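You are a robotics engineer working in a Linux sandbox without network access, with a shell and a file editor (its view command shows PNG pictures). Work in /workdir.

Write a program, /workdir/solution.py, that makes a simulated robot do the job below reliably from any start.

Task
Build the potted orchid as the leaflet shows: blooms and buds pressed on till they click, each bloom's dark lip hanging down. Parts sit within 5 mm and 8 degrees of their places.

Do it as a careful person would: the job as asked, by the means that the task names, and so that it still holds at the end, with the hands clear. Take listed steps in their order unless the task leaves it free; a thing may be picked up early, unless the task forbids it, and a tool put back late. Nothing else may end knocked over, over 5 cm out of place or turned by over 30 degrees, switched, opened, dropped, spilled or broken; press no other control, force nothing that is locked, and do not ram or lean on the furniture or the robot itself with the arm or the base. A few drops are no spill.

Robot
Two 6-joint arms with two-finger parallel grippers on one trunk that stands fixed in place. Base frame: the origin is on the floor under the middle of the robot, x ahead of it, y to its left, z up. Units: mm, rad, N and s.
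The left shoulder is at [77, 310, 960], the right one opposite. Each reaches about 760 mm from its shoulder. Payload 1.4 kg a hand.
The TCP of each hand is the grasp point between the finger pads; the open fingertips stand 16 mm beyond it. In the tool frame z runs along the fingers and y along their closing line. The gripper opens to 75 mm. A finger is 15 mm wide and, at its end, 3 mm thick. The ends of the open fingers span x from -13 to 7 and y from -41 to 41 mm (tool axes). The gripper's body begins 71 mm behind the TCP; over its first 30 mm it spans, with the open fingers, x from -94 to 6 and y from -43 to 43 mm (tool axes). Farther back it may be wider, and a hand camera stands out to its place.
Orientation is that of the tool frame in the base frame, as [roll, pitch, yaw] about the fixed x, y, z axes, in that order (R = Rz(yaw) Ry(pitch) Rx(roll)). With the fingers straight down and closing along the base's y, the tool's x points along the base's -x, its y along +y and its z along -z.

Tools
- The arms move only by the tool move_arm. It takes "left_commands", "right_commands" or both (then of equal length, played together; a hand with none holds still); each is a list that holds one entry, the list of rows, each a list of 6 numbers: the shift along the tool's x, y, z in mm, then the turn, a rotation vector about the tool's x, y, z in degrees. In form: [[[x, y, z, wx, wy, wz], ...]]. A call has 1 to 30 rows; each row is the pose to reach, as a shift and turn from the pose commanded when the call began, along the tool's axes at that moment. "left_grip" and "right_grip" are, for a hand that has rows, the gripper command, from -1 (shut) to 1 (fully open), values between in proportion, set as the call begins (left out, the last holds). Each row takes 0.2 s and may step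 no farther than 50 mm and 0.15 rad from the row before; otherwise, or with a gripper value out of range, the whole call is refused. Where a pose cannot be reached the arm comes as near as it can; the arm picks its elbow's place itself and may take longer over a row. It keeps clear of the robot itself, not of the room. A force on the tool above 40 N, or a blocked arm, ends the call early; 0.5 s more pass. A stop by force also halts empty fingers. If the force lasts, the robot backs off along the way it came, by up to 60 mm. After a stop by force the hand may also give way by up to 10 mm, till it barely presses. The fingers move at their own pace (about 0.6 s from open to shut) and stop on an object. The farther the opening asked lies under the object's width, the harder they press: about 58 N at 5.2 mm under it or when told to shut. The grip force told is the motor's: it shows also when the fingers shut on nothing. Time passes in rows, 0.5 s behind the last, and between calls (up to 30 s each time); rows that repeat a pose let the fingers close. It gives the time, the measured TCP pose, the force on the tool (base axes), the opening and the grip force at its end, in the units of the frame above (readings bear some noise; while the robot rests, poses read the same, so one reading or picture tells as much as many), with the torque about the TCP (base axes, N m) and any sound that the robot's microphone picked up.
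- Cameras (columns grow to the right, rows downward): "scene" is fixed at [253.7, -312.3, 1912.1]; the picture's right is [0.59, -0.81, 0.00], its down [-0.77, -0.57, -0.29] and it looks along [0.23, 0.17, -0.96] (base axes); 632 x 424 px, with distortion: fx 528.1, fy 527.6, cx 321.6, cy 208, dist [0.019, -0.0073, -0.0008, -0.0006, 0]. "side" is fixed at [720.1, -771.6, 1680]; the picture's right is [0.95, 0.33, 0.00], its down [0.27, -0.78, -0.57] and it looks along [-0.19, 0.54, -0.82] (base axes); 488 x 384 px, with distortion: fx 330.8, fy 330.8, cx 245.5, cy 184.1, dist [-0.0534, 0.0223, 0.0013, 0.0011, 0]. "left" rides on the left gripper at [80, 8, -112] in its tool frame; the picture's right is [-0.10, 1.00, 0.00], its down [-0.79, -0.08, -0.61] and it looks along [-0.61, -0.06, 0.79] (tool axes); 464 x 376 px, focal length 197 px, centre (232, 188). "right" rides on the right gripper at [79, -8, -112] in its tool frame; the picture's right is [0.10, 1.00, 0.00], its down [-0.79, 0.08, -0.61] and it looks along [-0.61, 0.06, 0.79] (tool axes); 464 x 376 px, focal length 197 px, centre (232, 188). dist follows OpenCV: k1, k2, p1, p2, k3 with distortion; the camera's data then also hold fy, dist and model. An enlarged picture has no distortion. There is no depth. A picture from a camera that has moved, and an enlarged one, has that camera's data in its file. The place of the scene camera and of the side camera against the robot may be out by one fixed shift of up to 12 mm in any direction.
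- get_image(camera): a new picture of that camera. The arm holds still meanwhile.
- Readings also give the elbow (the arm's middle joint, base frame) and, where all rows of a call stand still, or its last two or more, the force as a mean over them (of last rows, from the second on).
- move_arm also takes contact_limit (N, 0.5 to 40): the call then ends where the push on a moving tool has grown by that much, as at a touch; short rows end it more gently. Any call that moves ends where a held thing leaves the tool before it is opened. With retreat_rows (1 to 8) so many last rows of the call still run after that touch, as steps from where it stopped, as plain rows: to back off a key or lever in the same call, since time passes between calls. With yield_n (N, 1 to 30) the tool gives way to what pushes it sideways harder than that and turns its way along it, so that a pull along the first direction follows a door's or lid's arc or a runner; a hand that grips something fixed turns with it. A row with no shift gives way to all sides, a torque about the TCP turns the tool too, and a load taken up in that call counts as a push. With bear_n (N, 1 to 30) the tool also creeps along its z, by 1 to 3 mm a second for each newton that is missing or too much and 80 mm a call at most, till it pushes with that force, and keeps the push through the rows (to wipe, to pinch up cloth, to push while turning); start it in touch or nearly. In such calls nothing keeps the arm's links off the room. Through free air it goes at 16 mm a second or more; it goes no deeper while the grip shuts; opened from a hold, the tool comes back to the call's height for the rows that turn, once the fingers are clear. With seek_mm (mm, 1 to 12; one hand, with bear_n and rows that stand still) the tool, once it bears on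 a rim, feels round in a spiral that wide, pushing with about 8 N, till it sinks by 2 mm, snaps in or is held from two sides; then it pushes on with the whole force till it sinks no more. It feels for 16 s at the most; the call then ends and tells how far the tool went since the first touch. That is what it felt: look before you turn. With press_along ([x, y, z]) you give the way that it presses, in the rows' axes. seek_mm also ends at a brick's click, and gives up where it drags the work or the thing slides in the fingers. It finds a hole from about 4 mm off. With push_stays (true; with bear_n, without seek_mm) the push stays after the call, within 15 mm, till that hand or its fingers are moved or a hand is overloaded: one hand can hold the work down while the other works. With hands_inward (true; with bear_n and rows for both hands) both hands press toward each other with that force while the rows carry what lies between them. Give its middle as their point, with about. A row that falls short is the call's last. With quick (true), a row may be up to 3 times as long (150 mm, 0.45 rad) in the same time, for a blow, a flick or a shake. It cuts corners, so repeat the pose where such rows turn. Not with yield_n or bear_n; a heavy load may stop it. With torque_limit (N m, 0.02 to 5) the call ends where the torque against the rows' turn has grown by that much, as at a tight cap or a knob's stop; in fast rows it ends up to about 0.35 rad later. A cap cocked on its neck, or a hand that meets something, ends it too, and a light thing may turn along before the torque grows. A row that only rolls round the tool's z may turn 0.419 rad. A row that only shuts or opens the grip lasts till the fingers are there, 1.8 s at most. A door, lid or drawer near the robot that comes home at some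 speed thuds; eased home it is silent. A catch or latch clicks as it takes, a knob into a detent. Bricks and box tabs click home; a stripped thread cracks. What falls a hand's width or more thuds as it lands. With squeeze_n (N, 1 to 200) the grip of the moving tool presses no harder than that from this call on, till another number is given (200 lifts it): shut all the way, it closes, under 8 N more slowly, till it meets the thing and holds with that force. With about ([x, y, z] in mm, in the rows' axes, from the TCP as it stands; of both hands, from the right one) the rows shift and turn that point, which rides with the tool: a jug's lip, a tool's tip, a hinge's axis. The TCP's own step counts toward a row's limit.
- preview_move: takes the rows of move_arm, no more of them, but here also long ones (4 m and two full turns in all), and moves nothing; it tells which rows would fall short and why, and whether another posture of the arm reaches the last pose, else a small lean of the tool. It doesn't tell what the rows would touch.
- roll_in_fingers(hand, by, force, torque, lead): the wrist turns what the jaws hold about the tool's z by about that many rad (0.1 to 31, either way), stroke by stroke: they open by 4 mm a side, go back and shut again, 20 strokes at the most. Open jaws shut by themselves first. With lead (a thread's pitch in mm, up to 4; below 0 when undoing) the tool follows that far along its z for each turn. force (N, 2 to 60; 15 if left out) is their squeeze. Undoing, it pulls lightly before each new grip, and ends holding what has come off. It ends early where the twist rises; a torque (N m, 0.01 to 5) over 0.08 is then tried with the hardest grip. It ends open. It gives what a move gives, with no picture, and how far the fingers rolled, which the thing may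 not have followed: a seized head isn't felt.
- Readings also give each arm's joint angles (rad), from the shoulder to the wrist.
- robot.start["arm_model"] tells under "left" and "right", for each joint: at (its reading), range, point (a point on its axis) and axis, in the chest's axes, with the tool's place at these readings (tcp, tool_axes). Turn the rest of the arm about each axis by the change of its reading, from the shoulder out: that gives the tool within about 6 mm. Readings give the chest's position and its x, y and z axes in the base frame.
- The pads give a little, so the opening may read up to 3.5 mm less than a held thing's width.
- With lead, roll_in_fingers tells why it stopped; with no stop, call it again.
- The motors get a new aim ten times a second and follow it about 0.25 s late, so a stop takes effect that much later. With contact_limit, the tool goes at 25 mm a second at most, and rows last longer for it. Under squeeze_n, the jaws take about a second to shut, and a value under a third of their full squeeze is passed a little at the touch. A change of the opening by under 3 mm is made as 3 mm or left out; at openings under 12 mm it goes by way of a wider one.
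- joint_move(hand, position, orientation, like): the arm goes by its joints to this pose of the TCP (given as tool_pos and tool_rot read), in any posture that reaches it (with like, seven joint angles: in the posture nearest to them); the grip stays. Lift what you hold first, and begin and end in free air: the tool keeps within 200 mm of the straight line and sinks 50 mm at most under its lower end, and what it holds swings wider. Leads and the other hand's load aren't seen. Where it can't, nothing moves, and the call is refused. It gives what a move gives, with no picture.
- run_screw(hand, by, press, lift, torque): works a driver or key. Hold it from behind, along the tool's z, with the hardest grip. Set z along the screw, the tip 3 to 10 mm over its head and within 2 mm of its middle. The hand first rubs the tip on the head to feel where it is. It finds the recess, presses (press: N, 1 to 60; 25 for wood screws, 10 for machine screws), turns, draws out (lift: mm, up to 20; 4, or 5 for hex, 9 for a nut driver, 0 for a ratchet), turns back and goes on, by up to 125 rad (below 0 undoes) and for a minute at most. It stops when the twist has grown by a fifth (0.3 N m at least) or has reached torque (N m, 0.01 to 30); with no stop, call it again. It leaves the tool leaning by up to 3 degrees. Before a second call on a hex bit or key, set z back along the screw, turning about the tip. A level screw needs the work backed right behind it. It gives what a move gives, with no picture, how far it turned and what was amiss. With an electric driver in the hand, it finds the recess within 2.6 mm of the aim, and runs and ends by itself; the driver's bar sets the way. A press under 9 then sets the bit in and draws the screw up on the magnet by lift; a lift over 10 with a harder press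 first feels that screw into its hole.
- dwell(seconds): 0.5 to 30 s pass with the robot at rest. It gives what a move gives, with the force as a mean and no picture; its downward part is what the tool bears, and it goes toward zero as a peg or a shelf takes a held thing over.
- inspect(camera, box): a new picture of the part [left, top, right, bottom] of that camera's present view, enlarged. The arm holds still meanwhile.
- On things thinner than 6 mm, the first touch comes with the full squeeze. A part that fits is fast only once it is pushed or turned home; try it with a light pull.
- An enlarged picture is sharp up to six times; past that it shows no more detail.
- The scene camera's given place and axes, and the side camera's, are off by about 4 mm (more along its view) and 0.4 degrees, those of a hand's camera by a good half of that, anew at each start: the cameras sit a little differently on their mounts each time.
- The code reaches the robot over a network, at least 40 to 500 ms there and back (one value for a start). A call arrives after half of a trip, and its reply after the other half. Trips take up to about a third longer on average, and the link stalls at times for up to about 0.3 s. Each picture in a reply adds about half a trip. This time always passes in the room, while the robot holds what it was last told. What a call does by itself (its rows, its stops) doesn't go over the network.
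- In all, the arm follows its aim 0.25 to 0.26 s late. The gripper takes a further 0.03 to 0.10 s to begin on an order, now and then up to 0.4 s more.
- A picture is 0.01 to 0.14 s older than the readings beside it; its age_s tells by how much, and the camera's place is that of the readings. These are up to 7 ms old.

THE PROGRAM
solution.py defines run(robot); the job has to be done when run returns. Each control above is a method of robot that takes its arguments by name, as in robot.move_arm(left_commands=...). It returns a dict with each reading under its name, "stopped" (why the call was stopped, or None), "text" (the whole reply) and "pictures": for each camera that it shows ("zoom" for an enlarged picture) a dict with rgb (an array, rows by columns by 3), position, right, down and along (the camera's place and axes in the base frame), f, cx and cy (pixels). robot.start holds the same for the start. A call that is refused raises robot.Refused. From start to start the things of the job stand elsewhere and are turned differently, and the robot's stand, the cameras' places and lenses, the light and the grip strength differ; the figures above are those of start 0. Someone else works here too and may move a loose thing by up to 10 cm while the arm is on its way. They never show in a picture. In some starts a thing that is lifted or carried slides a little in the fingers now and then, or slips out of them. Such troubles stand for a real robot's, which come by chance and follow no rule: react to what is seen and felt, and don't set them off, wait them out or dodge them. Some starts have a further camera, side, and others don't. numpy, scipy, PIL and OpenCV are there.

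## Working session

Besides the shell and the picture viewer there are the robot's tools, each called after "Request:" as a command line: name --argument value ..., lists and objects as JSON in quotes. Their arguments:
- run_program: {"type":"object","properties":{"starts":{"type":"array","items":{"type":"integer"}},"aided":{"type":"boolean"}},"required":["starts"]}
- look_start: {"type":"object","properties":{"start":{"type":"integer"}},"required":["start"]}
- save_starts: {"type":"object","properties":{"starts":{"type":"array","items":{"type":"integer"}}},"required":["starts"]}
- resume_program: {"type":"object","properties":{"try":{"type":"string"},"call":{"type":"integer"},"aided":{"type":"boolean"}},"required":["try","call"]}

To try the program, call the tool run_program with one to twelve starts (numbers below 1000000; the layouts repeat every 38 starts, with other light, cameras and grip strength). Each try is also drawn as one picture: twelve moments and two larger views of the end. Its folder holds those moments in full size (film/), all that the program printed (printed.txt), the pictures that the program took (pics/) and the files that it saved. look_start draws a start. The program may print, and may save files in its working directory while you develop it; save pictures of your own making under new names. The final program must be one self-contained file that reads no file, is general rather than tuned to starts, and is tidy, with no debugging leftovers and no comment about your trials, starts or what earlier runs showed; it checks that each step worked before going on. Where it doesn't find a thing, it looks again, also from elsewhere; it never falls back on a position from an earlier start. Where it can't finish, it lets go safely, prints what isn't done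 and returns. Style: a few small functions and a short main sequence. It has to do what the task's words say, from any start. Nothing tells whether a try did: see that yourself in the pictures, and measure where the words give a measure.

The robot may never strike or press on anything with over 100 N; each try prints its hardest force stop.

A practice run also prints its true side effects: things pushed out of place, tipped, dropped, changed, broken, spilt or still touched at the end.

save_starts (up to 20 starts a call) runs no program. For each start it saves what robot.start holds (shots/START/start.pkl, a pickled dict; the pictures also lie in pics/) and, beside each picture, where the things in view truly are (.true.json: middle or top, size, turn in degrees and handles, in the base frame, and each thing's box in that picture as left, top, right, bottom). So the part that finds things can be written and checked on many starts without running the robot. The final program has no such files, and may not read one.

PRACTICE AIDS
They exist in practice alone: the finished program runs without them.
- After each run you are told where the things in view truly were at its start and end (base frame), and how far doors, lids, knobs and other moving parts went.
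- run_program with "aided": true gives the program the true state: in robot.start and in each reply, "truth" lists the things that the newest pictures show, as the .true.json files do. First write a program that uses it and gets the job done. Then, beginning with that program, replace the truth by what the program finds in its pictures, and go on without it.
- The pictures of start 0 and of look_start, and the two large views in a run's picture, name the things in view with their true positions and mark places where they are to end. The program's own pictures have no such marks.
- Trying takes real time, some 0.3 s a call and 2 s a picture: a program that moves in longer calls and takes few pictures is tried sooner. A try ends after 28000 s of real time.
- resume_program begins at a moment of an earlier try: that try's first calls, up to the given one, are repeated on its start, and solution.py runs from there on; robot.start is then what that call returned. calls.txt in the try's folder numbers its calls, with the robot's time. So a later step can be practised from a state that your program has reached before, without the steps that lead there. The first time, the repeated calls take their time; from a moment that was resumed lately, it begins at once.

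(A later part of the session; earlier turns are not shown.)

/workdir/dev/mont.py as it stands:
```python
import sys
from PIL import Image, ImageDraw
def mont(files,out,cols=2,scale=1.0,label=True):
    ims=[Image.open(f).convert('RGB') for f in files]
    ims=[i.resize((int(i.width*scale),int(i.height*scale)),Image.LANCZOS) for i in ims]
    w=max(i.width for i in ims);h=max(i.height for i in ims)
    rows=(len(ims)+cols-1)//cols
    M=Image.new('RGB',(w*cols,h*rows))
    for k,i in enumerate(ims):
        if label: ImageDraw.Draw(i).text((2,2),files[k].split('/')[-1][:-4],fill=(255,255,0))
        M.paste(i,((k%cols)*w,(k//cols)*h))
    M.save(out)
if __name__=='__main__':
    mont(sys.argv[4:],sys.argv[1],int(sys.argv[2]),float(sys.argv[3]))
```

```bash
cd /workdir; cat dev/src/i_hand.py dev/debug.py dev/hook.py dev/x3.py dev/x4.py dev/x5.py dev/off.py dev/f6.py dev/f5.py dev/mock.py
```

```text
# ---------------------------------------------------------------- looking closely, picking up and lining up

STAND_OFF = 70.0


def coarse(view, factor):
    small = copy.copy(view)
    size = (view.shape[1] // factor, view.shape[0] // factor)
    whole = np.s_[:size[1] * factor, :size[0] * factor]
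    small.rgb = cv2.resize(view.rgb[whole], size, interpolation=cv2.INTER_AREA)
    small.depth = cv2.resize(view.depth[whole], size, interpolation=cv2.INTER_NEAREST)
    small.f, small.centre, small.shape = view.f / factor, (view.centre + 0.5) / factor - 0.5, size[::-1]
    small.maps, small.blur = {}, 0.5
    return small


def refine(estimates):
    """Fit from coarse to fine."""
    sharp = [e.views for e in estimates]
    for e in estimates:
        e.views = [coarse(view, max(int(round(view.scale(apply(e.T, e.model.middle)) / 1.6)), 1)) for view in e.views]
    fit(estimates, (10, 7, 4))
    moved = [view.camera for view in estimates[0].views]
    for e, views in zip(estimates, sharp):
        e.views = views
    return fit(estimates, (8, 5, 4, 3), moved)


def locate(cell, thing, views):
    """Set a loose thing's pose from close views; tell whether they show it."""
    view, middle = cell.masked(views[-1], thing), thing.middle
    T = slide(view, thing.model, thing.T, 25)
    T = shift(*view.at_height(view.project(apply(T, thing.model.middle)), middle[2]) - apply(T, thing.model.middle)) @ T
    options = refine([cell.estimate(thing, views, 6, 6, T)])
    if options[0].share < 0.8 and "spike" not in thing.kind:
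        for _, kind, T in guesses(view, [thing.kind], middle, 30)[:4]:
            options += refine([cell.estimate(thing, views, 8, 12, along_sight(view, kind, T, cell.things))])
    best = max(options, key=lambda e: e.share)
    if best.share > 0.5:
        thing.T = best.T
    return best.share > 0.5


def examine(cell, arm, thing, P):
    """Look at a thing from aside and then from short of the tool pose P."""
    point, space = apply(P, 9 * Z), cell.space(arm)
    radius = min(thing.model.radius + 18, 85)
    focus = point if "spike" in thing.kind else thing.middle
    qs, sights = cell.viewpoints(arm, focus, (15, 0, 100), space)
    last = P @ shift(-8, 0, -STAND_OFF)
    if space.room(arm, last[None], arm.width)[0] > 10:
        end, sight = arm.joints(last), unit(focus - (last @ arm.mount)[:3, 3])
    else:
        k = (travel(qs, arm.joints(P)) + 1000 * (sights[:, 2] > -0.6)).argmin()
        end, sight = qs[k], sights[k]
    cost = 0.3 * travel(qs, arm.q) + travel(qs, end) + 3000 * np.maximum(sights @ sight - 0.83, 0) + 2000 * np.maximum(sights[:, 2] + 0.6, 0)
    views = []
    for q in qs[cost.argmin()], end:
        cell.go(arm, q)
        views.append(cell.photo(arm, focus, radius))
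    return locate(cell, thing, views)


def pick(cell, arm, thing, k):
    """Take a thing by one of its grasps and lift it."""
    grasps = grasps_of(thing.kind)
    P = thing.T @ grasps.T[k]
    arm.grip(grasps.opening[k])
    cell.go(arm, arm.joints(P @ shift(z=-BACK_OFF)))
    arm.approach(P @ shift(z=-20), -12 * P[:3, 2], 1.5, 10 * Z, 3)
    arm.straight(P, 3.5)
    arm.grip(0, GRIP_FORCE)
    arm.held, arm.in_hand = thing, inv(arm.T) @ thing.T
    arm.in_hand = shift(y=-apply(arm.in_hand, apply(grasps.T[k], 9 * Z))[1]) @ arm.in_hand
    arm.straight(shift(z=LIFT) @ arm.aim, 5.0)
    thing.T = arm.T @ arm.in_hand


def visible(eyes, points, balls):
    """The share of the points that each eye sees past the balls."""
    rays = eyes[:, None] - points
    offsets = balls[:, :3] - points[:, None]
    along = np.einsum("epk,pbk->epb", unit(rays), offsets)
    blocked = (along > 6) & (along < np.linalg.norm(rays, axis=2)[..., None]) & (np.sum(offsets ** 2, 2) - along ** 2 < (balls[:, 3] + 1) ** 2)
    return 1 - blocked.any(2).mean(1)


def watch(cell, arm, points, avoid):
    """Bring an arm's camera to where it sees some points well, from another direction than a given one."""
    worker, focus = cell.other(arm), points.mean(0)
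    near = [t for t in cell.things if t is not worker.held and t.kind not in FIXTURES and np.linalg.norm(t.middle - focus) < t.model.radius + 80]
    balls = np.concatenate([worker.balls(worker.q)[0]] + [thing_balls(t.model, t.T, 2.5) for t in near if t.kind != "leaflet"])
    space, options = cell.space(arm), []
    for ahead in (90, 170, 280):
        qs, sights = cell.viewpoints(arm, focus, (15, 0, ahead), space, 22)
        cost = ahead / 250 + 3 * np.abs(sights @ avoid) ** 2 + travel(qs, arm.q) / 1200
        options += list(zip(cost, qs))
    options = sorted(options, key=lambda option: option[0])[:240]
    if options:
        cost, qs = (np.array(v) for v in zip(*options))
        eyes = (arm.kin.chain(qs)[0] @ arm.mount)[:, :3, 3]
        cost += 4 - 4 * np.concatenate([visible(part, points, balls) for part in np.array_split(eyes, len(eyes) // 30 + 1)])
        cell.go(arm, qs[cost.argmin()])
    return bool(options)


def measure(cell, arm, target, point, radius, helper=True):
    """Find where the held thing sits in the hand and where the target is, from pictures that show both."""
    thing = arm.held
    views = [cell.photo(a, point, radius) for a in ([arm, cell.other(arm)] if helper else [arm])]
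    thing.T = arm.T @ arm.in_hand
    views[0].doubt = views[0].doubt / 5
    for view in views[1:]:
        view.doubt = view.doubt * 2
    pair = refine([cell.estimate(thing, views, 3, 4), cell.estimate(target, views, 3, 1)])
    thing.T, target.T, arm.in_hand = pair[0].T, pair[1].T, inv(arm.T) @ pair[0].T
    return pair


GRIP_FORCE = 20


# ================= dev only
import pickle,time,json,os,traceback
from PIL import Image
np.set_printoptions(precision=2,suppress=True,linewidth=200)
say=print
def print(*a,**k):
    with open('log.txt','a') as f: say(*a,**k,file=f)
class Counted:
    def __init__(s,robot,n=0): s.r=robot; s.n=n; s.start=robot.start; s.Refused=robot.Refused; s.truth=robot.start.get('truth'); s.last=robot.start
    def __getattr__(s,name):
        def f(**k):
            r=getattr(s.r,name)(**k); s.n+=1; s.last=r if 't' in r and name!='inspect' else s.last
            if r.get('truth') and r['pictures']: s.truth=r['truth']
            for line in r['text'].split('\n'):
                if name!='inspect' and not line.startswith(('t:','left_','right_','chest')) and 'joints allow' not in line and line.strip(): print('  [%d] TXT'%s.n,line[:200])
            return r
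        return f
class _P(pickle.Pickler):
    def persistent_id(s,o):
        if isinstance(o,type) and globals().get(o.__name__) is o and not o.__module__.startswith(('scipy','numpy','PIL')): return ('c',o.__name__)
        if isinstance(o,Counted): return ('r',0)
        if isinstance(o,Model):
            for k,m in MODELS.items():
                if m is o: return ('m',k)
        if isinstance(o,Seat): return ('s',SEATS.index(o))
def checkpoint(cell,name,extra=None):
    cell.extra=extra; cell.n=cell.robot.n
    with open(name+'.pkl','wb') as f: _P(f).dump(cell)
    print('CHECKPOINT',name,'call',cell.n,'t',round(cell.robot.last['t']),'cpu',round(time.process_time()),'real',round(time.time()-T00))
T00=time.time()
def restore(path,robot=None):
    r=robot and Counted(robot)
    class U(pickle.Unpickler):
        def persistent_load(s,p): return globals()[p[1]] if p[0]=='c' else r if p[0]=='r' else MODELS[p[1]] if p[0]=='m' else SEATS[p[1]]
    cell=U(open(path,'rb')).load()
    if r: r.n=cell.n
    return cell
def overlay(estimates,j):
    view=estimates[0].views[j]; img=np.clip(view.rgb*150,0,255).astype(np.uint8).copy()
    for e,col in zip(estimates,((255,255,0),(0,255,255),(255,0,0))):
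        a,n,c=outline(e.views[j],e.model,e.T,4)
        for x,y in np.round(e.views[j].project(apply(e.T,a))).astype(int):
            if 0<=x<img.shape[1] and 0<=y<img.shape[0]: img[y,x]=col
    cv2.putText(img,' '.join('%.2f'%e.share for e in estimates),(3,14),0,0.5,(255,255,0),1)
    return img
def save_fit(estimates,name):
    ims=[overlay(estimates,j) for j in range(len(estimates[0].views))]; h=max(i.shape[0] for i in ims)
    Image.fromarray(np.concatenate([np.pad(i,((0,h-i.shape[0]),(0,0),(0,0))) for i in ims],1)).save(name+'.jpg',quality=88)
_refine=refine; NF=[0]; TAG=['fit']
def refine(estimates):
    r=_refine(estimates); NF[0]+=1; name='%s%03d'%(TAG[0],NF[0]); save_fit(r,name)
    print('  fit',name,[round(float(e.share),2) for e in r],'moved',[twist(inv(e.guess)@e.T)*[1,1,1,57,57,57] for e in r]); return r
def rel(A,B): return twist(inv(A)@B)*[1,1,1,57.3,57.3,57.3]
def status(arm,tag=''):
    r=arm.reply; print(tag,'call',arm.robot.n,'t',round(r['t'],1),'miss',arm.T[:3,3]-arm.aim[:3,3],'F',r[arm.side+'_contact_force'],'w',arm.width,r[arm.side+'_grasp_force'])
def snap(cell,arm,point,radius,name):
    v=cell.photo(arm,point,radius); Image.fromarray(np.clip(v.rgb*150,0,255).astype(np.uint8)).save(name+'.jpg',quality=88); return v
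def seat(kind,side,depth):
    if kind=='long leaf': return shift(0,34*side,SOIL-depth)@turn(Z,90*side)
    if kind=='short leaf': return shift(28*side,0,SOIL-depth)@turn(Z,90-90*side)
    return frame(-X,-Y,(0,14 if 'tall' in kind else -14,SOIL-depth))
def choose(cell,thing,goals,away,arms=None,extra=None):
    g=grasps_of(thing.kind); best=(np.inf,)
    for arm in arms or cell.arms:
        sp=cell.space(None,[thing]); c0=grasp_costs(arm,sp,thing.kind,thing.T,LIFT*Z,np.ones(len(g.T),bool))+g.cost
        if extra is not None: c0=c0+extra
        for goal in goals:
            c=c0+grasp_costs(arm,sp,thing.kind,goal,away,np.isfinite(c0)); k=c.argmin()
            print('   choose',arm.side,np.isfinite(c0).sum(),np.isfinite(c).sum(),round(c[k],2),g.width[k],g.T[k][:3,3],g.T[k][:3,2])
            if c[k]<best[0]: best=(c[k],arm,k,goal)
    return best
def peg_frame(spike,i): return spike.T@shift(*PEGS[spike.kind][i][:2],COLLAR)
def look(cell,arm,things,point,radius,arms=None):
    v=[cell.photo(a,point,radius) for a in arms or cell.arms]; es=refine([cell.estimate(t,v,3,d) for t,d in things])
    for (t,d),e in zip(things,es): t.T=e.T
def put_on(cell,thing,spike,i,arm):
    g=grasps_of(thing.kind); G=peg_frame(spike,i)
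    straight=2*(1+g.T[:,2,2])
    c,arm,k,goal=choose(cell,thing,[G],20*G[:3,2],[arm],straight*10); cell.park(cell.other(arm))
    print('found',examine(cell,arm,thing,thing.T@g.T[k]))
    c,arm,k,goal=choose(cell,thing,[G],20*G[:3,2],[arm],straight*10); print('grasp',g.T[k])
    pick(cell,arm,thing,k); status(arm,'picked'); checkpoint(cell,'picked_%d'%i,k); put_held(cell,spike,i,arm,k)
def put_held(cell,spike,i,arm,k):
    thing=arm.held; g=grasps_of(thing.kind)
    hover=lambda h:peg_frame(spike,i)@shift(z=h)@inv(arm.in_hand)
    cell.go(arm,arm.joints(hover(30))); G=peg_frame(spike,i)
    pts=apply(G,box([-4,4],[-4,4],[3,15])); print('watch',watch(cell,cell.other(arm),pts,G[:3,2]))
    measure(cell,arm,spike,apply(G,20*Z),55); foot=lambda:arm.in_hand[:3,3]; print('in hand',arm.in_hand)
    print('miss',arm.approach(hover(15),12*G[:3,2],0.8,foot())); measure(cell,arm,spike,apply(G,12*Z),45); print('rel',rel(peg_frame(spike,i),thing.T))
    print('miss',arm.approach(hover(11),12*G[:3,2],0.8,foot())); checkpoint(cell,'hover_%d'%i)
    for h in (7,3,0,-3):
        arm.straight(hover(h),2); status(arm,h); print('rel',rel(peg_frame(spike,i),arm.T@arm.in_hand))
        snap(cell,cell.other(arm),apply(G,8*Z),35,'on_%d_%d'%(i,h))
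    arm.grip(arm.width+12); thing.T=arm.T@arm.in_hand; arm.held=None; status(arm,'open')
    arm.straight(arm.aim@shift(z=-BACK_OFF),6)
    look(cell,arm,[(thing,8),(spike,1)],apply(G,10*Z),50); print('after',rel(peg_frame(spike,i),thing.T)); checkpoint(cell,'placed_%d'%i)
def pinch(cell,thing,spike,i,forces):
    G=peg_frame(spike,i); best=(np.inf,)
    P=np.array([G@frame(Z,X,(0,0,8))@turn(Z,a)@turn(X,f)@shift(-1.5,0,-8) for a in range(0,360,10) for f in (90,-90)])
    for arm in cell.arms:
        c=awkwardness(arm,cell.space(None),P,np.full(len(P),52),0*Z)
        if c.min()<best[0]: best=(c.min(),arm,P[c.argmin()])
    c,arm,P=best; print('pinch',c,arm.side,P); other=cell.other(arm); cell.park(other); arm.grip(52)
    cell.go(arm,arm.joints(P@shift(z=-BACK_OFF)))
    print('watch',watch(cell,other,apply(G,box([-4,4],[-4,4],[0,8])),G[:3,2]))
    local=inv(G)@P; look(cell,arm,[(thing,3),(spike,1)],apply(G,10*Z),50,[arm]); P=peg_frame(spike,i)@local
    arm.approach(P,-12*P[:3,2],1.0,8*Z,3); status(arm,'at'); checkpoint(cell,'pinch_%d'%i); snap(cell,other,apply(G,8*Z),40,'pinch_%d_0'%i)
    for f in forces:
        arm.grip(0,f); status(arm,'pinched %d'%f); snap(cell,other,apply(G,8*Z),40,'pinch_%d_%d'%(i,f))
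    arm.grip(52); arm.straight(arm.aim@shift(z=-BACK_OFF),6)
    look(cell,arm,[(thing,8),(spike,1)],apply(G,10*Z),50); print('after',rel(peg_frame(spike,i),thing.T)); checkpoint(cell,'clicked_%d'%i)
def run(robot):
    cell=restore('/workdir/runs/018_start5/picked_4.pkl',robot); spike=cell.all('tall spike')[0]; L,R=cell.arms
    bloom=L.held
    put_held(cell,spike,4,L,0)
    pinch(cell,bloom,spike,4,(8,20,35))
def run(robot):
    cell=restore('/workdir/runs/019_start5/hover_4.pkl',robot); spike=cell.all('tall spike')[0]; L,R=cell.arms; arm=L; thing=L.held; i=4
    G=peg_frame(spike,i); H=arm.in_hand.copy(); S0=spike.T.copy()
    at=lambda x,y,h:G@shift(x,y,h)@inv(H)
    def see(tag):
        status(arm,tag); now=arm.T@H
        pair=measure(cell,arm,spike,apply(now,2*Z),40); print('   rel',rel(peg_frame(spike,i),thing.T),'spike',rel(S0,spike.T))
    def helix(h0,h1,turns,r):
        n=10*turns; rs=np.minimum(r,np.minimum(np.arange(1,n+1),np.arange(n)[::-1])*0.4)
        arm.follow(arm.kin.inverse(np.array([at(r*np.cos(a),r*np.sin(a),h) for a,r,h in zip(np.linspace(0,2*turns*np.pi,n),rs,np.linspace(h0,h1,n))]))[0])
    helix(9,4,2,1.2); see('h4')
    helix(4,0,2,1.2); see('h0')
    helix(0,-3,2,1.2); see('h-3')
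    arm.grip(arm.width+12); thing.T=arm.T@arm.in_hand; arm.held=None; status(arm,'open')
    look(cell,arm,[(thing,8),(spike,1)],apply(G,10*Z),50); print('open',rel(peg_frame(spike,i),thing.T))
    arm.straight(arm.aim@shift(z=-BACK_OFF),6); robot.dwell(seconds=20); cell.robot.n+=1
    look(cell,arm,[(thing,8),(spike,1)],apply(G,10*Z),50); print('after',rel(peg_frame(spike,i),thing.T)); checkpoint(cell,'placed_%d'%i)
    pinch(cell,thing,spike,4,(8,20,35))
def run(robot):
    cell=restore('/workdir/runs/016_start5/calibrated.pkl',robot); L,R=cell.arms; arm=L; pot=cell.pot
    opts=[(turn(Z,yaw)@turn(Y,-t)@turn(Y,180)@turn(Z,r),56 if yaw%180 else 68) for yaw in range(0,360,90) for t in (35,) for r in (0,180)]
    Gs=np.array([shift(0,0,SOIL-4.5)@o@shift(-1,0,-15) for o,w in opts]); move=shift(60,-20,0)@pot.T@turn(Z,45)
    m=np.minimum(arm.kin.inverse(pot.T@Gs)[1],arm.kin.inverse(move@Gs)[1]); print(m); k=m.argmax(); G=Gs[k]; w=opts[k][1]-2.5
    arm.grip(w); cell.go(arm,arm.joints(shift(z=25)@pot.T@G)); status(arm,'hover')
    top=apply(pot.T,SOIL*Z); watch(cell,R,top+box([-30,30],[-30,30],[3]),unit(top-(arm.T@arm.mount)[:3,3]))
    def see(tag):
        v=[cell.photo(a,apply(pot.T,SOIL*Z),65) for a in cell.arms]; v[0].doubt=v[0].doubt/5; v[1].doubt=v[1].doubt*2
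        e,=refine([cell.estimate(pot,v,4,2)]); pot.T=e.T; status(arm,tag); print('   tool in pot',rel(G,inv(pot.T)@arm.T),'pot',pot.T[:3,3],pot.T[2,:3])
    see('above'); print(arm.approach(shift(z=9)@pot.T@G,10*Z,0.8,15*Z)); see('near')
    arm.straight(pot.T@G,2); see('in')
    arm.grip(0,35); see('gripped'); H=inv(arm.T)@pot.T; P0=arm.aim; T0=pot.T
    for s in (0.33,0.66,1):
        arm.straight(shift(z=3)@between(T0,move,s)@inv(H),3); pot.T=arm.T@H; see(s)
    arm.straight(shift(z=30)@arm.aim,3); pot.T=arm.T@H; see('lift'); arm.straight(shift(z=15)@arm.aim,3); pot.T=arm.T@H; see('lift'); arm.straight(shift(z=-47)@arm.aim,3); pot.T=arm.T@H; see('down')
    arm.grip(w); status(arm,'open'); arm.straight(shift(z=30)@arm.aim,3); see('out')
exec(open('/workdir/dev/common.py').read())
class FakeRobot:
    def __init__(s,n): s.start=pickle.load(open(f'/workdir/shots/{n}/start.pkl','rb'))
def offline(n):
    cell=Cell(FakeRobot(n)); L,cell.table=pickle.load(open(f'/workdir/dev/layout{n}.pkl','rb')); cell.things=[Thing(k,T) for k,T in L]
    for a in cell.arms: a.read=a.goal=PARKS[0].copy()
    return cell
exec(open('/workdir/dev/off.py').read())
cell=offline(2); base=[t for t in cell.things if t.kind=='leaflet']; base[0].T=shift(760,0,TABLE)
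P=PINCHES[4]; print(apply(PINCHES[0],[[1.5,13,16],[1.5,-13,16]]),apply(PINCHES[2],[[1.5,13,16],[1.5,-13,16]]))
for k in RESTS: t=time.time(); print(k,len(grasps_of(k).T),round(time.time()-t,1))
def score(x,y,yaw):
    parts=finished_plant(shift(x,y,TABLE)@turn(Z,yaw)); out=[]
    for i,p in enumerate(parts):
        if p.kind in('bloom','bud'):
            cell.things=base+parts[:i+1]; out.append(min(rank_pinches(cell,a,p,p.T)[2].min() for a in cell.arms))
    return np.array(out)
for x in (450,490,530,550):
  for y in (-30,0,30,60):
    row=[]
    for yaw in (-10,0,5,10,15):
        s=score(x,y,yaw); row.append('%4.1f(%2d) %4.1f |'%(s.max(),s.argmax(),np.minimum(s,5).mean()))
    print(x,'%3d'%y,*row,flush=True)
exec(open('/workdir/dev/common.py').read()); exec(open('/workdir/dev/hook.py').read())
TILT=float(sys.argv[1]);cell=restore('/workdir/runs/016_start5/calibrated.pkl')
for a in cell.arms: a.kin=a.nominal
parts=[Thing('pot',np.eye(4))]+[Thing(k,seat(k,s,35)) for k in('long leaf','short leaf') for s in(1,-1)]
def freeposes(P,w,things,backs,least):
    tree=cKDTree(np.concatenate([t.skin for t in things])); ok=np.ones(len(P),bool)
    for b in backs:
        B=carry(P@shift(z=-b),np.r_[hand_balls(w)[0],[[-44,0,-215,45]]]); ok&=(tree.query(B[...,:3],distance_upper_bound=60)[0]-B[...,3]).min(1)>least
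    return P[ok]
pin=[];ins=[]
for k in ('tall spike','short spike'):
    sp=Thing(k,seat(k,1,35)); parts.append(sp)
    for i,(x,y,r) in enumerate(PEGS[k]):
        G=sp.T@shift(x,y,COLLAR); kind='bloom' if r else 'bud'; b=Thing(kind,G@shift(z=3))
        I=np.array([G@shift(z=13.5)@turn(Z,a)@turn(Y,180+t)@shift(-1.5,0,-9) for a in range(0,360,15) for t in (0,20,-20,40,-40)])
        ins.append(freeposes(I,52 if r else 24,parts,(0,20),1)); parts.append(b)
        P=np.array([G@frame(Z,X,(0,0,22))@turn(Z,a)@turn(X,90+t)@turn(Z,f)@shift(-1.5,13*(-1 if f==0 else 1),-11) for a in range(0,360,10) for f in (0,180) for t in np.unique([0,TILT/2,TILT])])
        pin.append(freeposes(P,52,parts,(0,20,40),3))
print([len(p) for p in pin],[len(p) for p in ins])
def best(T,sets): return np.array([[a.kin.inverse(T@P)[1].max() for a in cell.arms] for P in sets])

print(P[1][:3,2]@G[:3,2],apply(inv(G)@P[1],[[1.5,13,11],[1.5,-13,11]]))
for y in (0,):
  print('tilt',TILT,'y',y,'  tall/short   yaw',list(range(-30,31,10)))
  for x in range(460,660,35):
    row=[]
    for yaw in range(-30,31,10):
        T=shift(x,y,TABLE)@turn(Z,yaw); p=best(T,pin).max(1)
        row.append('%2d%s/%2d%s '%(max(p[:7].min(),-.09)*100,'abcdefg'[p[:7].argmin()],max(p[7:].min(),-.09)*100,'abcdefg'[p[7:].argmin()]))
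    print(x,' '.join(row))
"""Kinematic dry run with blank hand pictures: python dev/mock.py START (scene tiles from runs/013)"""
import sys,pickle,runpy,os,copy,glob,numpy as np
from scipy.spatial.transform import Rotation
g=runpy.run_path('/workdir/solution.py'); globals().update({k:v for k,v in g.items() if not k.startswith('__') and k!='print'})
class Mock:
    class Refused(Exception): pass
    def __init__(s,n):
        s.start=pickle.load(open(f'/workdir/shots/{n}/start.pkl','rb')); s.K={d:Kinematics(s.start,d) for d in SIDES}; s.n=0; s.w={d:75 for d in SIDES}
        s.T={d:s.K[d].forward(np.array(s.start[d+'_joint angles'])[Kinematics.JOINTS]) for d in SIDES}; s.k=0
        s.tiles=pickle.load(open(glob.glob(f'/workdir/runs/013_start{n}/log.pkl')[0],'rb'))['tiles']
    def r(s,pics={}):
        r={k:v for k,v in s.start.items()}; r['pictures']=pics; r['text']='chest'; s.n+=1
        for d in SIDES: r[d+'_joint angles']=np.insert(s.K[d].inverse(s.T[d])[0][0],2,0).tolist(); r[d+'_width']=s.w[d]
        return r
    def move_arm(s,**k):
        for d in SIDES:
            if d+'_commands' in k:
                rows=np.array(k[d+'_commands'][0]); assert len(rows)<=30; T0=P=s.T[d]
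                if d+'_grip' in k: s.w[d]=37.5*(1+k[d+'_grip'])
                for row in rows:
                    T=T0@untwist(row*[1,1,1,*[np.pi/180]*3]); a,b=gap(P,T)
                    if a>50 or b>8.59: raise s.Refused(f'step {a} {b}')
                    if s.K[d].inverse(T)[1][0]<0: print('unreachable',d,T[:3,3])
                    P=T
                s.T[d]=P
        return s.r()
    def inspect(s,camera,box):
        h,w=s.start['pictures'][camera]['rgb'].shape[:2]; assert 0<=box[0]<box[2]<=w and 0<=box[1]<box[3]<=h,box
        if camera=='scene' and box[2]-box[0] in (w//3,w//3+1): s.k+=1; return s.r({'zoom':s.tiles[(s.k-1)%9]})
        return s.r({'zoom':s.start['pictures'][camera]})
os.chdir('/tmp'); m=Mock(sys.argv[1]); g['run'](m); print('ok',m.n,'calls')
```

```bash
cd /workdir; ls runs start0/pics shots/5 shots/5/pics; ls runs/022_start5 runs/021_start5 | head -80
```

```text
runs:
002_start0
003_start0
004_start0
004_start5
005_start0
006_start5
007_start5
008_start1
008_start2
009_start2
010_start2
010_start5
011_start2
011_start5
012_start2
012_start5
013_start0
013_start1
013_start10
013_start2
013_start3
013_start4
013_start6
013_start7
013_start8
013_start9
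014_start2
014_start5
015_start5
016_start0
016_start2
016_start5
016_start7
017_start5
018_start5
019_start5
020_start5
021_start5
022_start5

shots/5:
pics
start.pkl

shots/5/pics:
000_left.json
000_left.png
000_left.true.json
000_right.json
000_right.png
000_right.true.json
000_scene.json
000_scene.png
000_scene.true.json
000_side.json
000_side.png
000_side.true.json

start0/pics:
000_left.json
000_left.png
000_right.json
000_right.png
000_scene.json
000_scene.png
000_side.json
000_side.png
runs/021_start5:
calls.txt
clicked_4.pkl
film
film.png
fit001.jpg
fit002.jpg
fit003.jpg
fit004.jpg
fit005.jpg
fit006.jpg
fit007.jpg
log.txt
pics
pinch_4.pkl
pinch_4_0.jpg
pinch_4_20.jpg
pinch_4_35.jpg
pinch_4_8.jpg
placed_4.pkl
printed.txt
solution.py

runs/022_start5:
calls.txt
film
film.png
fit001.jpg
fit002.jpg
fit003.jpg
fit004.jpg
fit005.jpg
fit006.jpg
fit007.jpg
fit008.jpg
fit009.jpg
fit010.jpg
fit011.jpg
log.txt
pics
printed.txt
solution.py
```

View /workdir/start0/pics/000_scene.png

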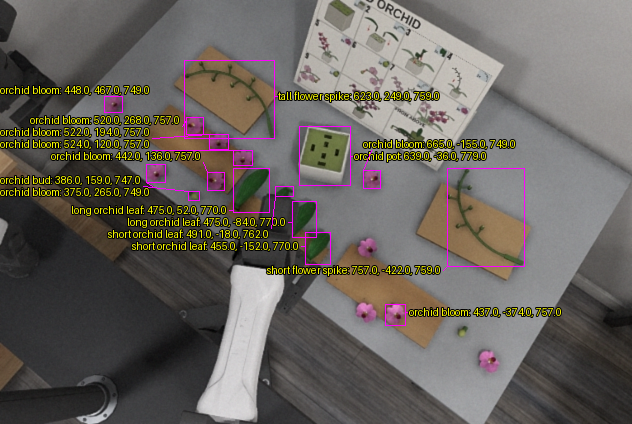

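```bash
cd /workdir; ls pics runs/002_start0/pics runs/003_start0/pics | head -60; cat runs/021_start5/log.txt | head -70; cat runs/021_start5/printed.txt | head -20; cat shots/5/pics/000_scene.true.json | head -c 1500
```

```text
pics:
a.png
b.png
c.png
g.png
long.png
short.png
tall.png

runs/002_start0/pics:
000_left.json
000_left.png
000_right.json
000_right.png
000_scene.json
000_scene.png
000_side.json
000_side.png
001_zoom.json
001_zoom.png
002_zoom.json
002_zoom.png
003_zoom.json
003_zoom.png
004_zoom.json
004_zoom.png
005_zoom.json
005_zoom.png
006_zoom.json
006_zoom.png
007_zoom.json
007_zoom.png
008_zoom.json
008_zoom.png
009_zoom.json
009_zoom.png
010_zoom.json
010_zoom.png
011_zoom.json
011_zoom.png
013_zoom.json
013_zoom.png
014_zoom.json
014_zoom.png
015_zoom.json
015_zoom.png
016_zoom.json
016_zoom.png

runs/003_start0/pics:
000_left.json
000_left.png
000_right.json
000_right.png
000_scene.json
000_scene.png
000_side.json
000_side.png
005_right.json
005_right.png
h4 call 184 t 451.5 miss [0.89 0.64 1.32] F [2.3, -4.5, -3.8] w 42.5 19.1
  fit fit001 [0.88, 0.9] moved [array([ 0.12,  0.16, -0.21,  0.13, -0.2 , -0.03]), array([-0.01,  0.62, -1.19, -0.58, -1.47, -0.16])]
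   rel [-0.33  0.51  8.4   0.84  1.17  0.92] spike [-0.01  0.62 -1.19 -0.58 -1.48 -0.16]
h0 call 187 t 457.1 miss [ 0.44 -0.17  0.5 ] F [0.7, -3.0, -3.1] w 42.5 19.1
  fit fit002 [0.89, 0.89] moved [array([ 0.16,  0.34, -0.51,  0.18, -0.04, -0.02]), array([-0.22, -0.14, -0.41, -0.1 ,  0.7 , -0.13])]
   rel [-0.37 -0.06  4.08  1.11  0.49  1.22] spike [-0.22  0.47 -1.6  -0.67 -0.78 -0.29]
h-3 call 190 t 462.5 miss [ 0.79 -0.21  1.3 ] F [2.3, -5.3, -3.4] w 42.5 19.5
  fit fit003 [0.89, 0.9] moved [array([-0.09, -0.21,  0.26, -0.2 ,  0.04, -0.03]), array([-0.06,  0.16,  0.62,  0.17, -1.46, -0.21])]
   rel [-0.57 -0.08  2.85  0.79  1.85  1.41] spike [-0.29  0.64 -0.99 -0.5  -2.25 -0.49]
open call 194 t 464.7 miss [0.7  0.07 1.08] F [2.5, -4.2, -3.4] w 54.4 0.1
  fit fit004 [0.91, 0.86] moved [array([-0.96,  1.22,  3.93,  2.69, -0.3 ,  0.58]), array([-0.22,  1.2 ,  0.03, -0.23,  1.96,  0.3 ])]
open [-0.58  0.17  3.67  3.67 -0.49  1.51]
  fit fit005 [0.88, 0.84] moved [array([ 0.36, -0.2 ,  0.72,  0.67,  0.24,  0.18]), array([ 0.48, -0.31,  1.67, -0.34,  0.16,  0.06])]
after [-0.53  0.3   3.48  4.68 -0.43  1.65]
CHECKPOINT placed_4 call 200 t 468 cpu 2
pinch 0.0 left [[ -0.33   0.94   0.11 419.99]
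 [  0.87   0.35  -0.34 153.62]
 [ -0.36  -0.01  -0.93 969.43]
 [  0.     0.     0.     1.  ]]
watch True
  fit fit006 [0.5, 0.55] moved [array([-0.87, -0.81, -0.23, -0.44,  0.11, -0.35]), array([-2.06,  1.47,  2.1 , -0.62, -0.41,  0.16])]
at call 211 t 521.7 miss [-0.59 -0.39 -0.12] F [2.0, 0.8, 4.1] w 51.4 0.0
CHECKPOINT pinch_4 call 211 t 522 cpu 3
pinched 8 call 214 t 528.3 miss [ 0.31 -0.09 -1.05] F [-1.5, 0.8, 1.1] w 27.0 10.6
pinched 20 call 217 t 530.5 miss [ 0.31 -0.09 -1.05] F [-1.1, 0.6, 1.9] w 26.6 18.3
  [219] TXT heard: snap
pinched 35 call 220 t 532.8 miss [ 0.51 -0.09 -1.04] F [0.1, 1.1, 2.2] w 25.2 29.8
  fit fit007 [0.65, 0.73] moved [array([-0.56,  1.8 , -2.23, -5.08,  0.62, -0.03]), array([ 0.47,  0.22, -0.65,  0.24,  0.58, -0.08])]
after [-0.15 -0.12  0.53 -0.49  0.09  1.19]
CHECKPOINT clicked_4 call 226 t 537 cpu 3
{"time_s": 0.0, "things": [{"name": "orchid pot", "centre": [470.0, 34.0, 779.0], "size": [101.0, 101.0, 79.0], "yaw": -69.0, "tilt": 0, "foot_top_z": [740.0, 819.0], "box": [308, 253, 373, 317]}, {"name": "long orchid leaf", "centre": [325.0, -34.0, 770.0], "size": [118.0, 40.0, 57.0], "yaw": 0.0, "tilt": 3, "foot_top_z": [739.0, 801.0], "box": [298, 189, 317, 244]}, {"name": "long orchid leaf", "centre": [325.0, 102.0, 770.0], "size": [118.0, 40.0, 57.0], "yaw": 0.0, "tilt": 3, "foot_top_z": [739.0, 801.0], "box": [364, 202, 379, 245]}, {"name": "short orchid leaf", "centre": [305.0, 34.0, 770.0], "size": [78.0, 34.0, 56.0], "yaw": 0.0, "tilt": 3, "foot_top_z": [740.0, 800.0], "box": [332, 190, 348, 226]}, {"name": "short orchid leaf", "centre": [305.0, -102.0, 770.0], "size": [78.0, 34.0, 56.0], "yaw": 0.0, "tilt": 3, "foot_top_z": [740.0, 800.0], "box": [273, 189, 277, 209]}, {"name": "tall flower spike", "centre": [470.0, 299.0, 759.0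], "size": [186.0, 241.0, 17.0], "yaw": -25.0, "tilt": 0, "foot_top_z": [751.0, 768.0], "box": [396, 266, 530, 331]}, {"name": "short flower spike", "centre": [516.0, -326.0, 759.0], "size": [168.0, 210.0, 17.0], "yaw": -153.0, "tilt": 0, "foot_top_z": [751.0, 768.0], "box": [112, 289, 229, 348]}, {"name": "orchid bloom", "centre": [280.0, 205.0, 757.0], "size": [44.0, 42.0, 19.0], "yaw": -88.0, "tilt": 0, "foot_top_z": [748.0, 767.0]}, {"name": "orchid bloom", "centre": [354.0, 207.0, 757.0], "size": [44.0, 42.0, 19.0], "yaw": -53.0, "tilt"
```

View /workdir/runs/021_start5/film.png

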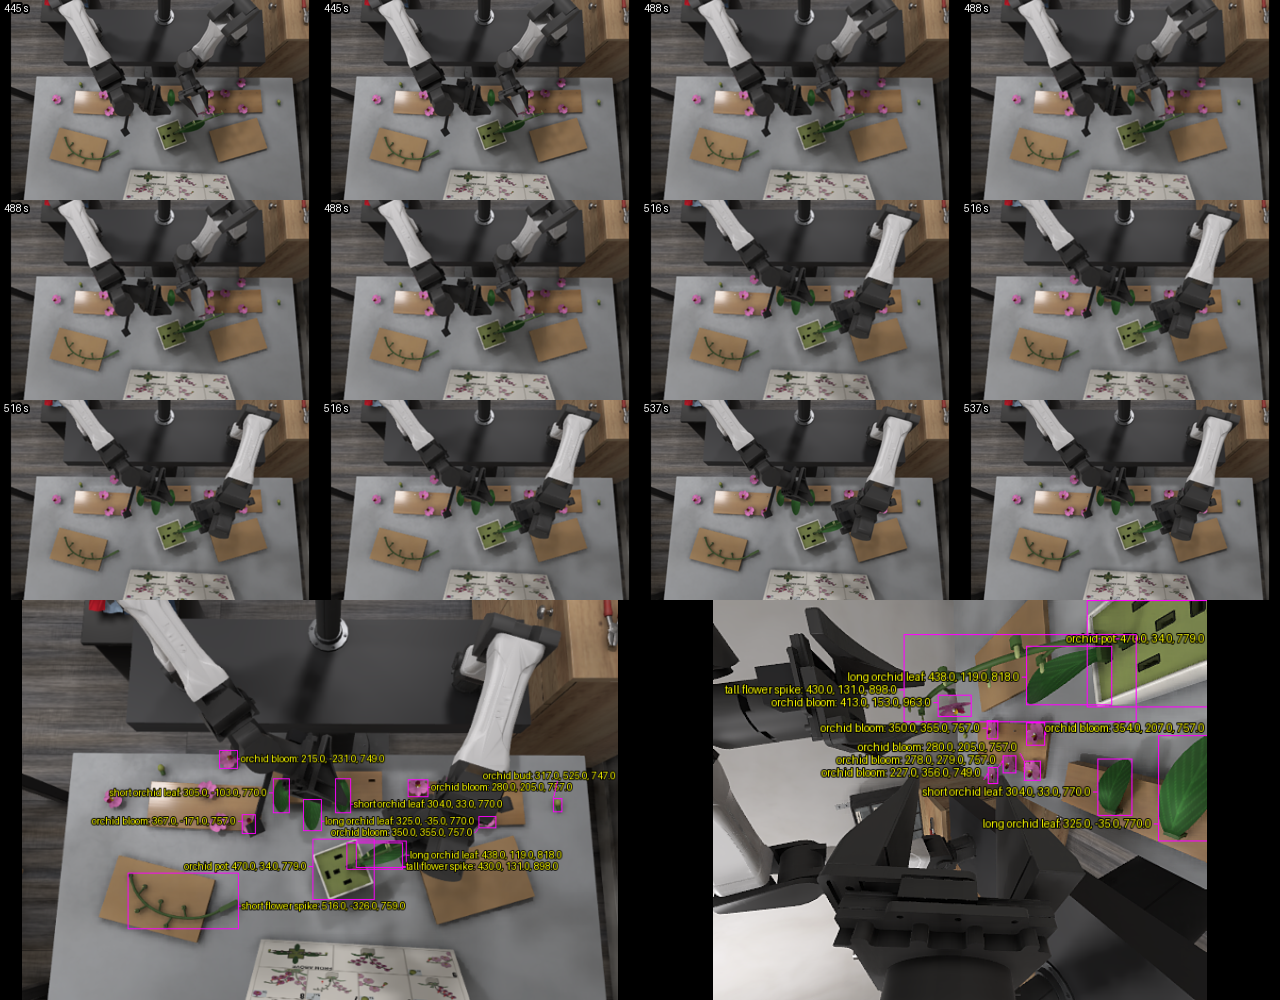

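```bash
cd /workdir; python dev/mont.py /tmp/m.png 4 0.6 runs/002_start0/pics/0{01,02,03,04,05,06,07,08,09,10,11,13}_zoom.png
```

```text
(no output)
```

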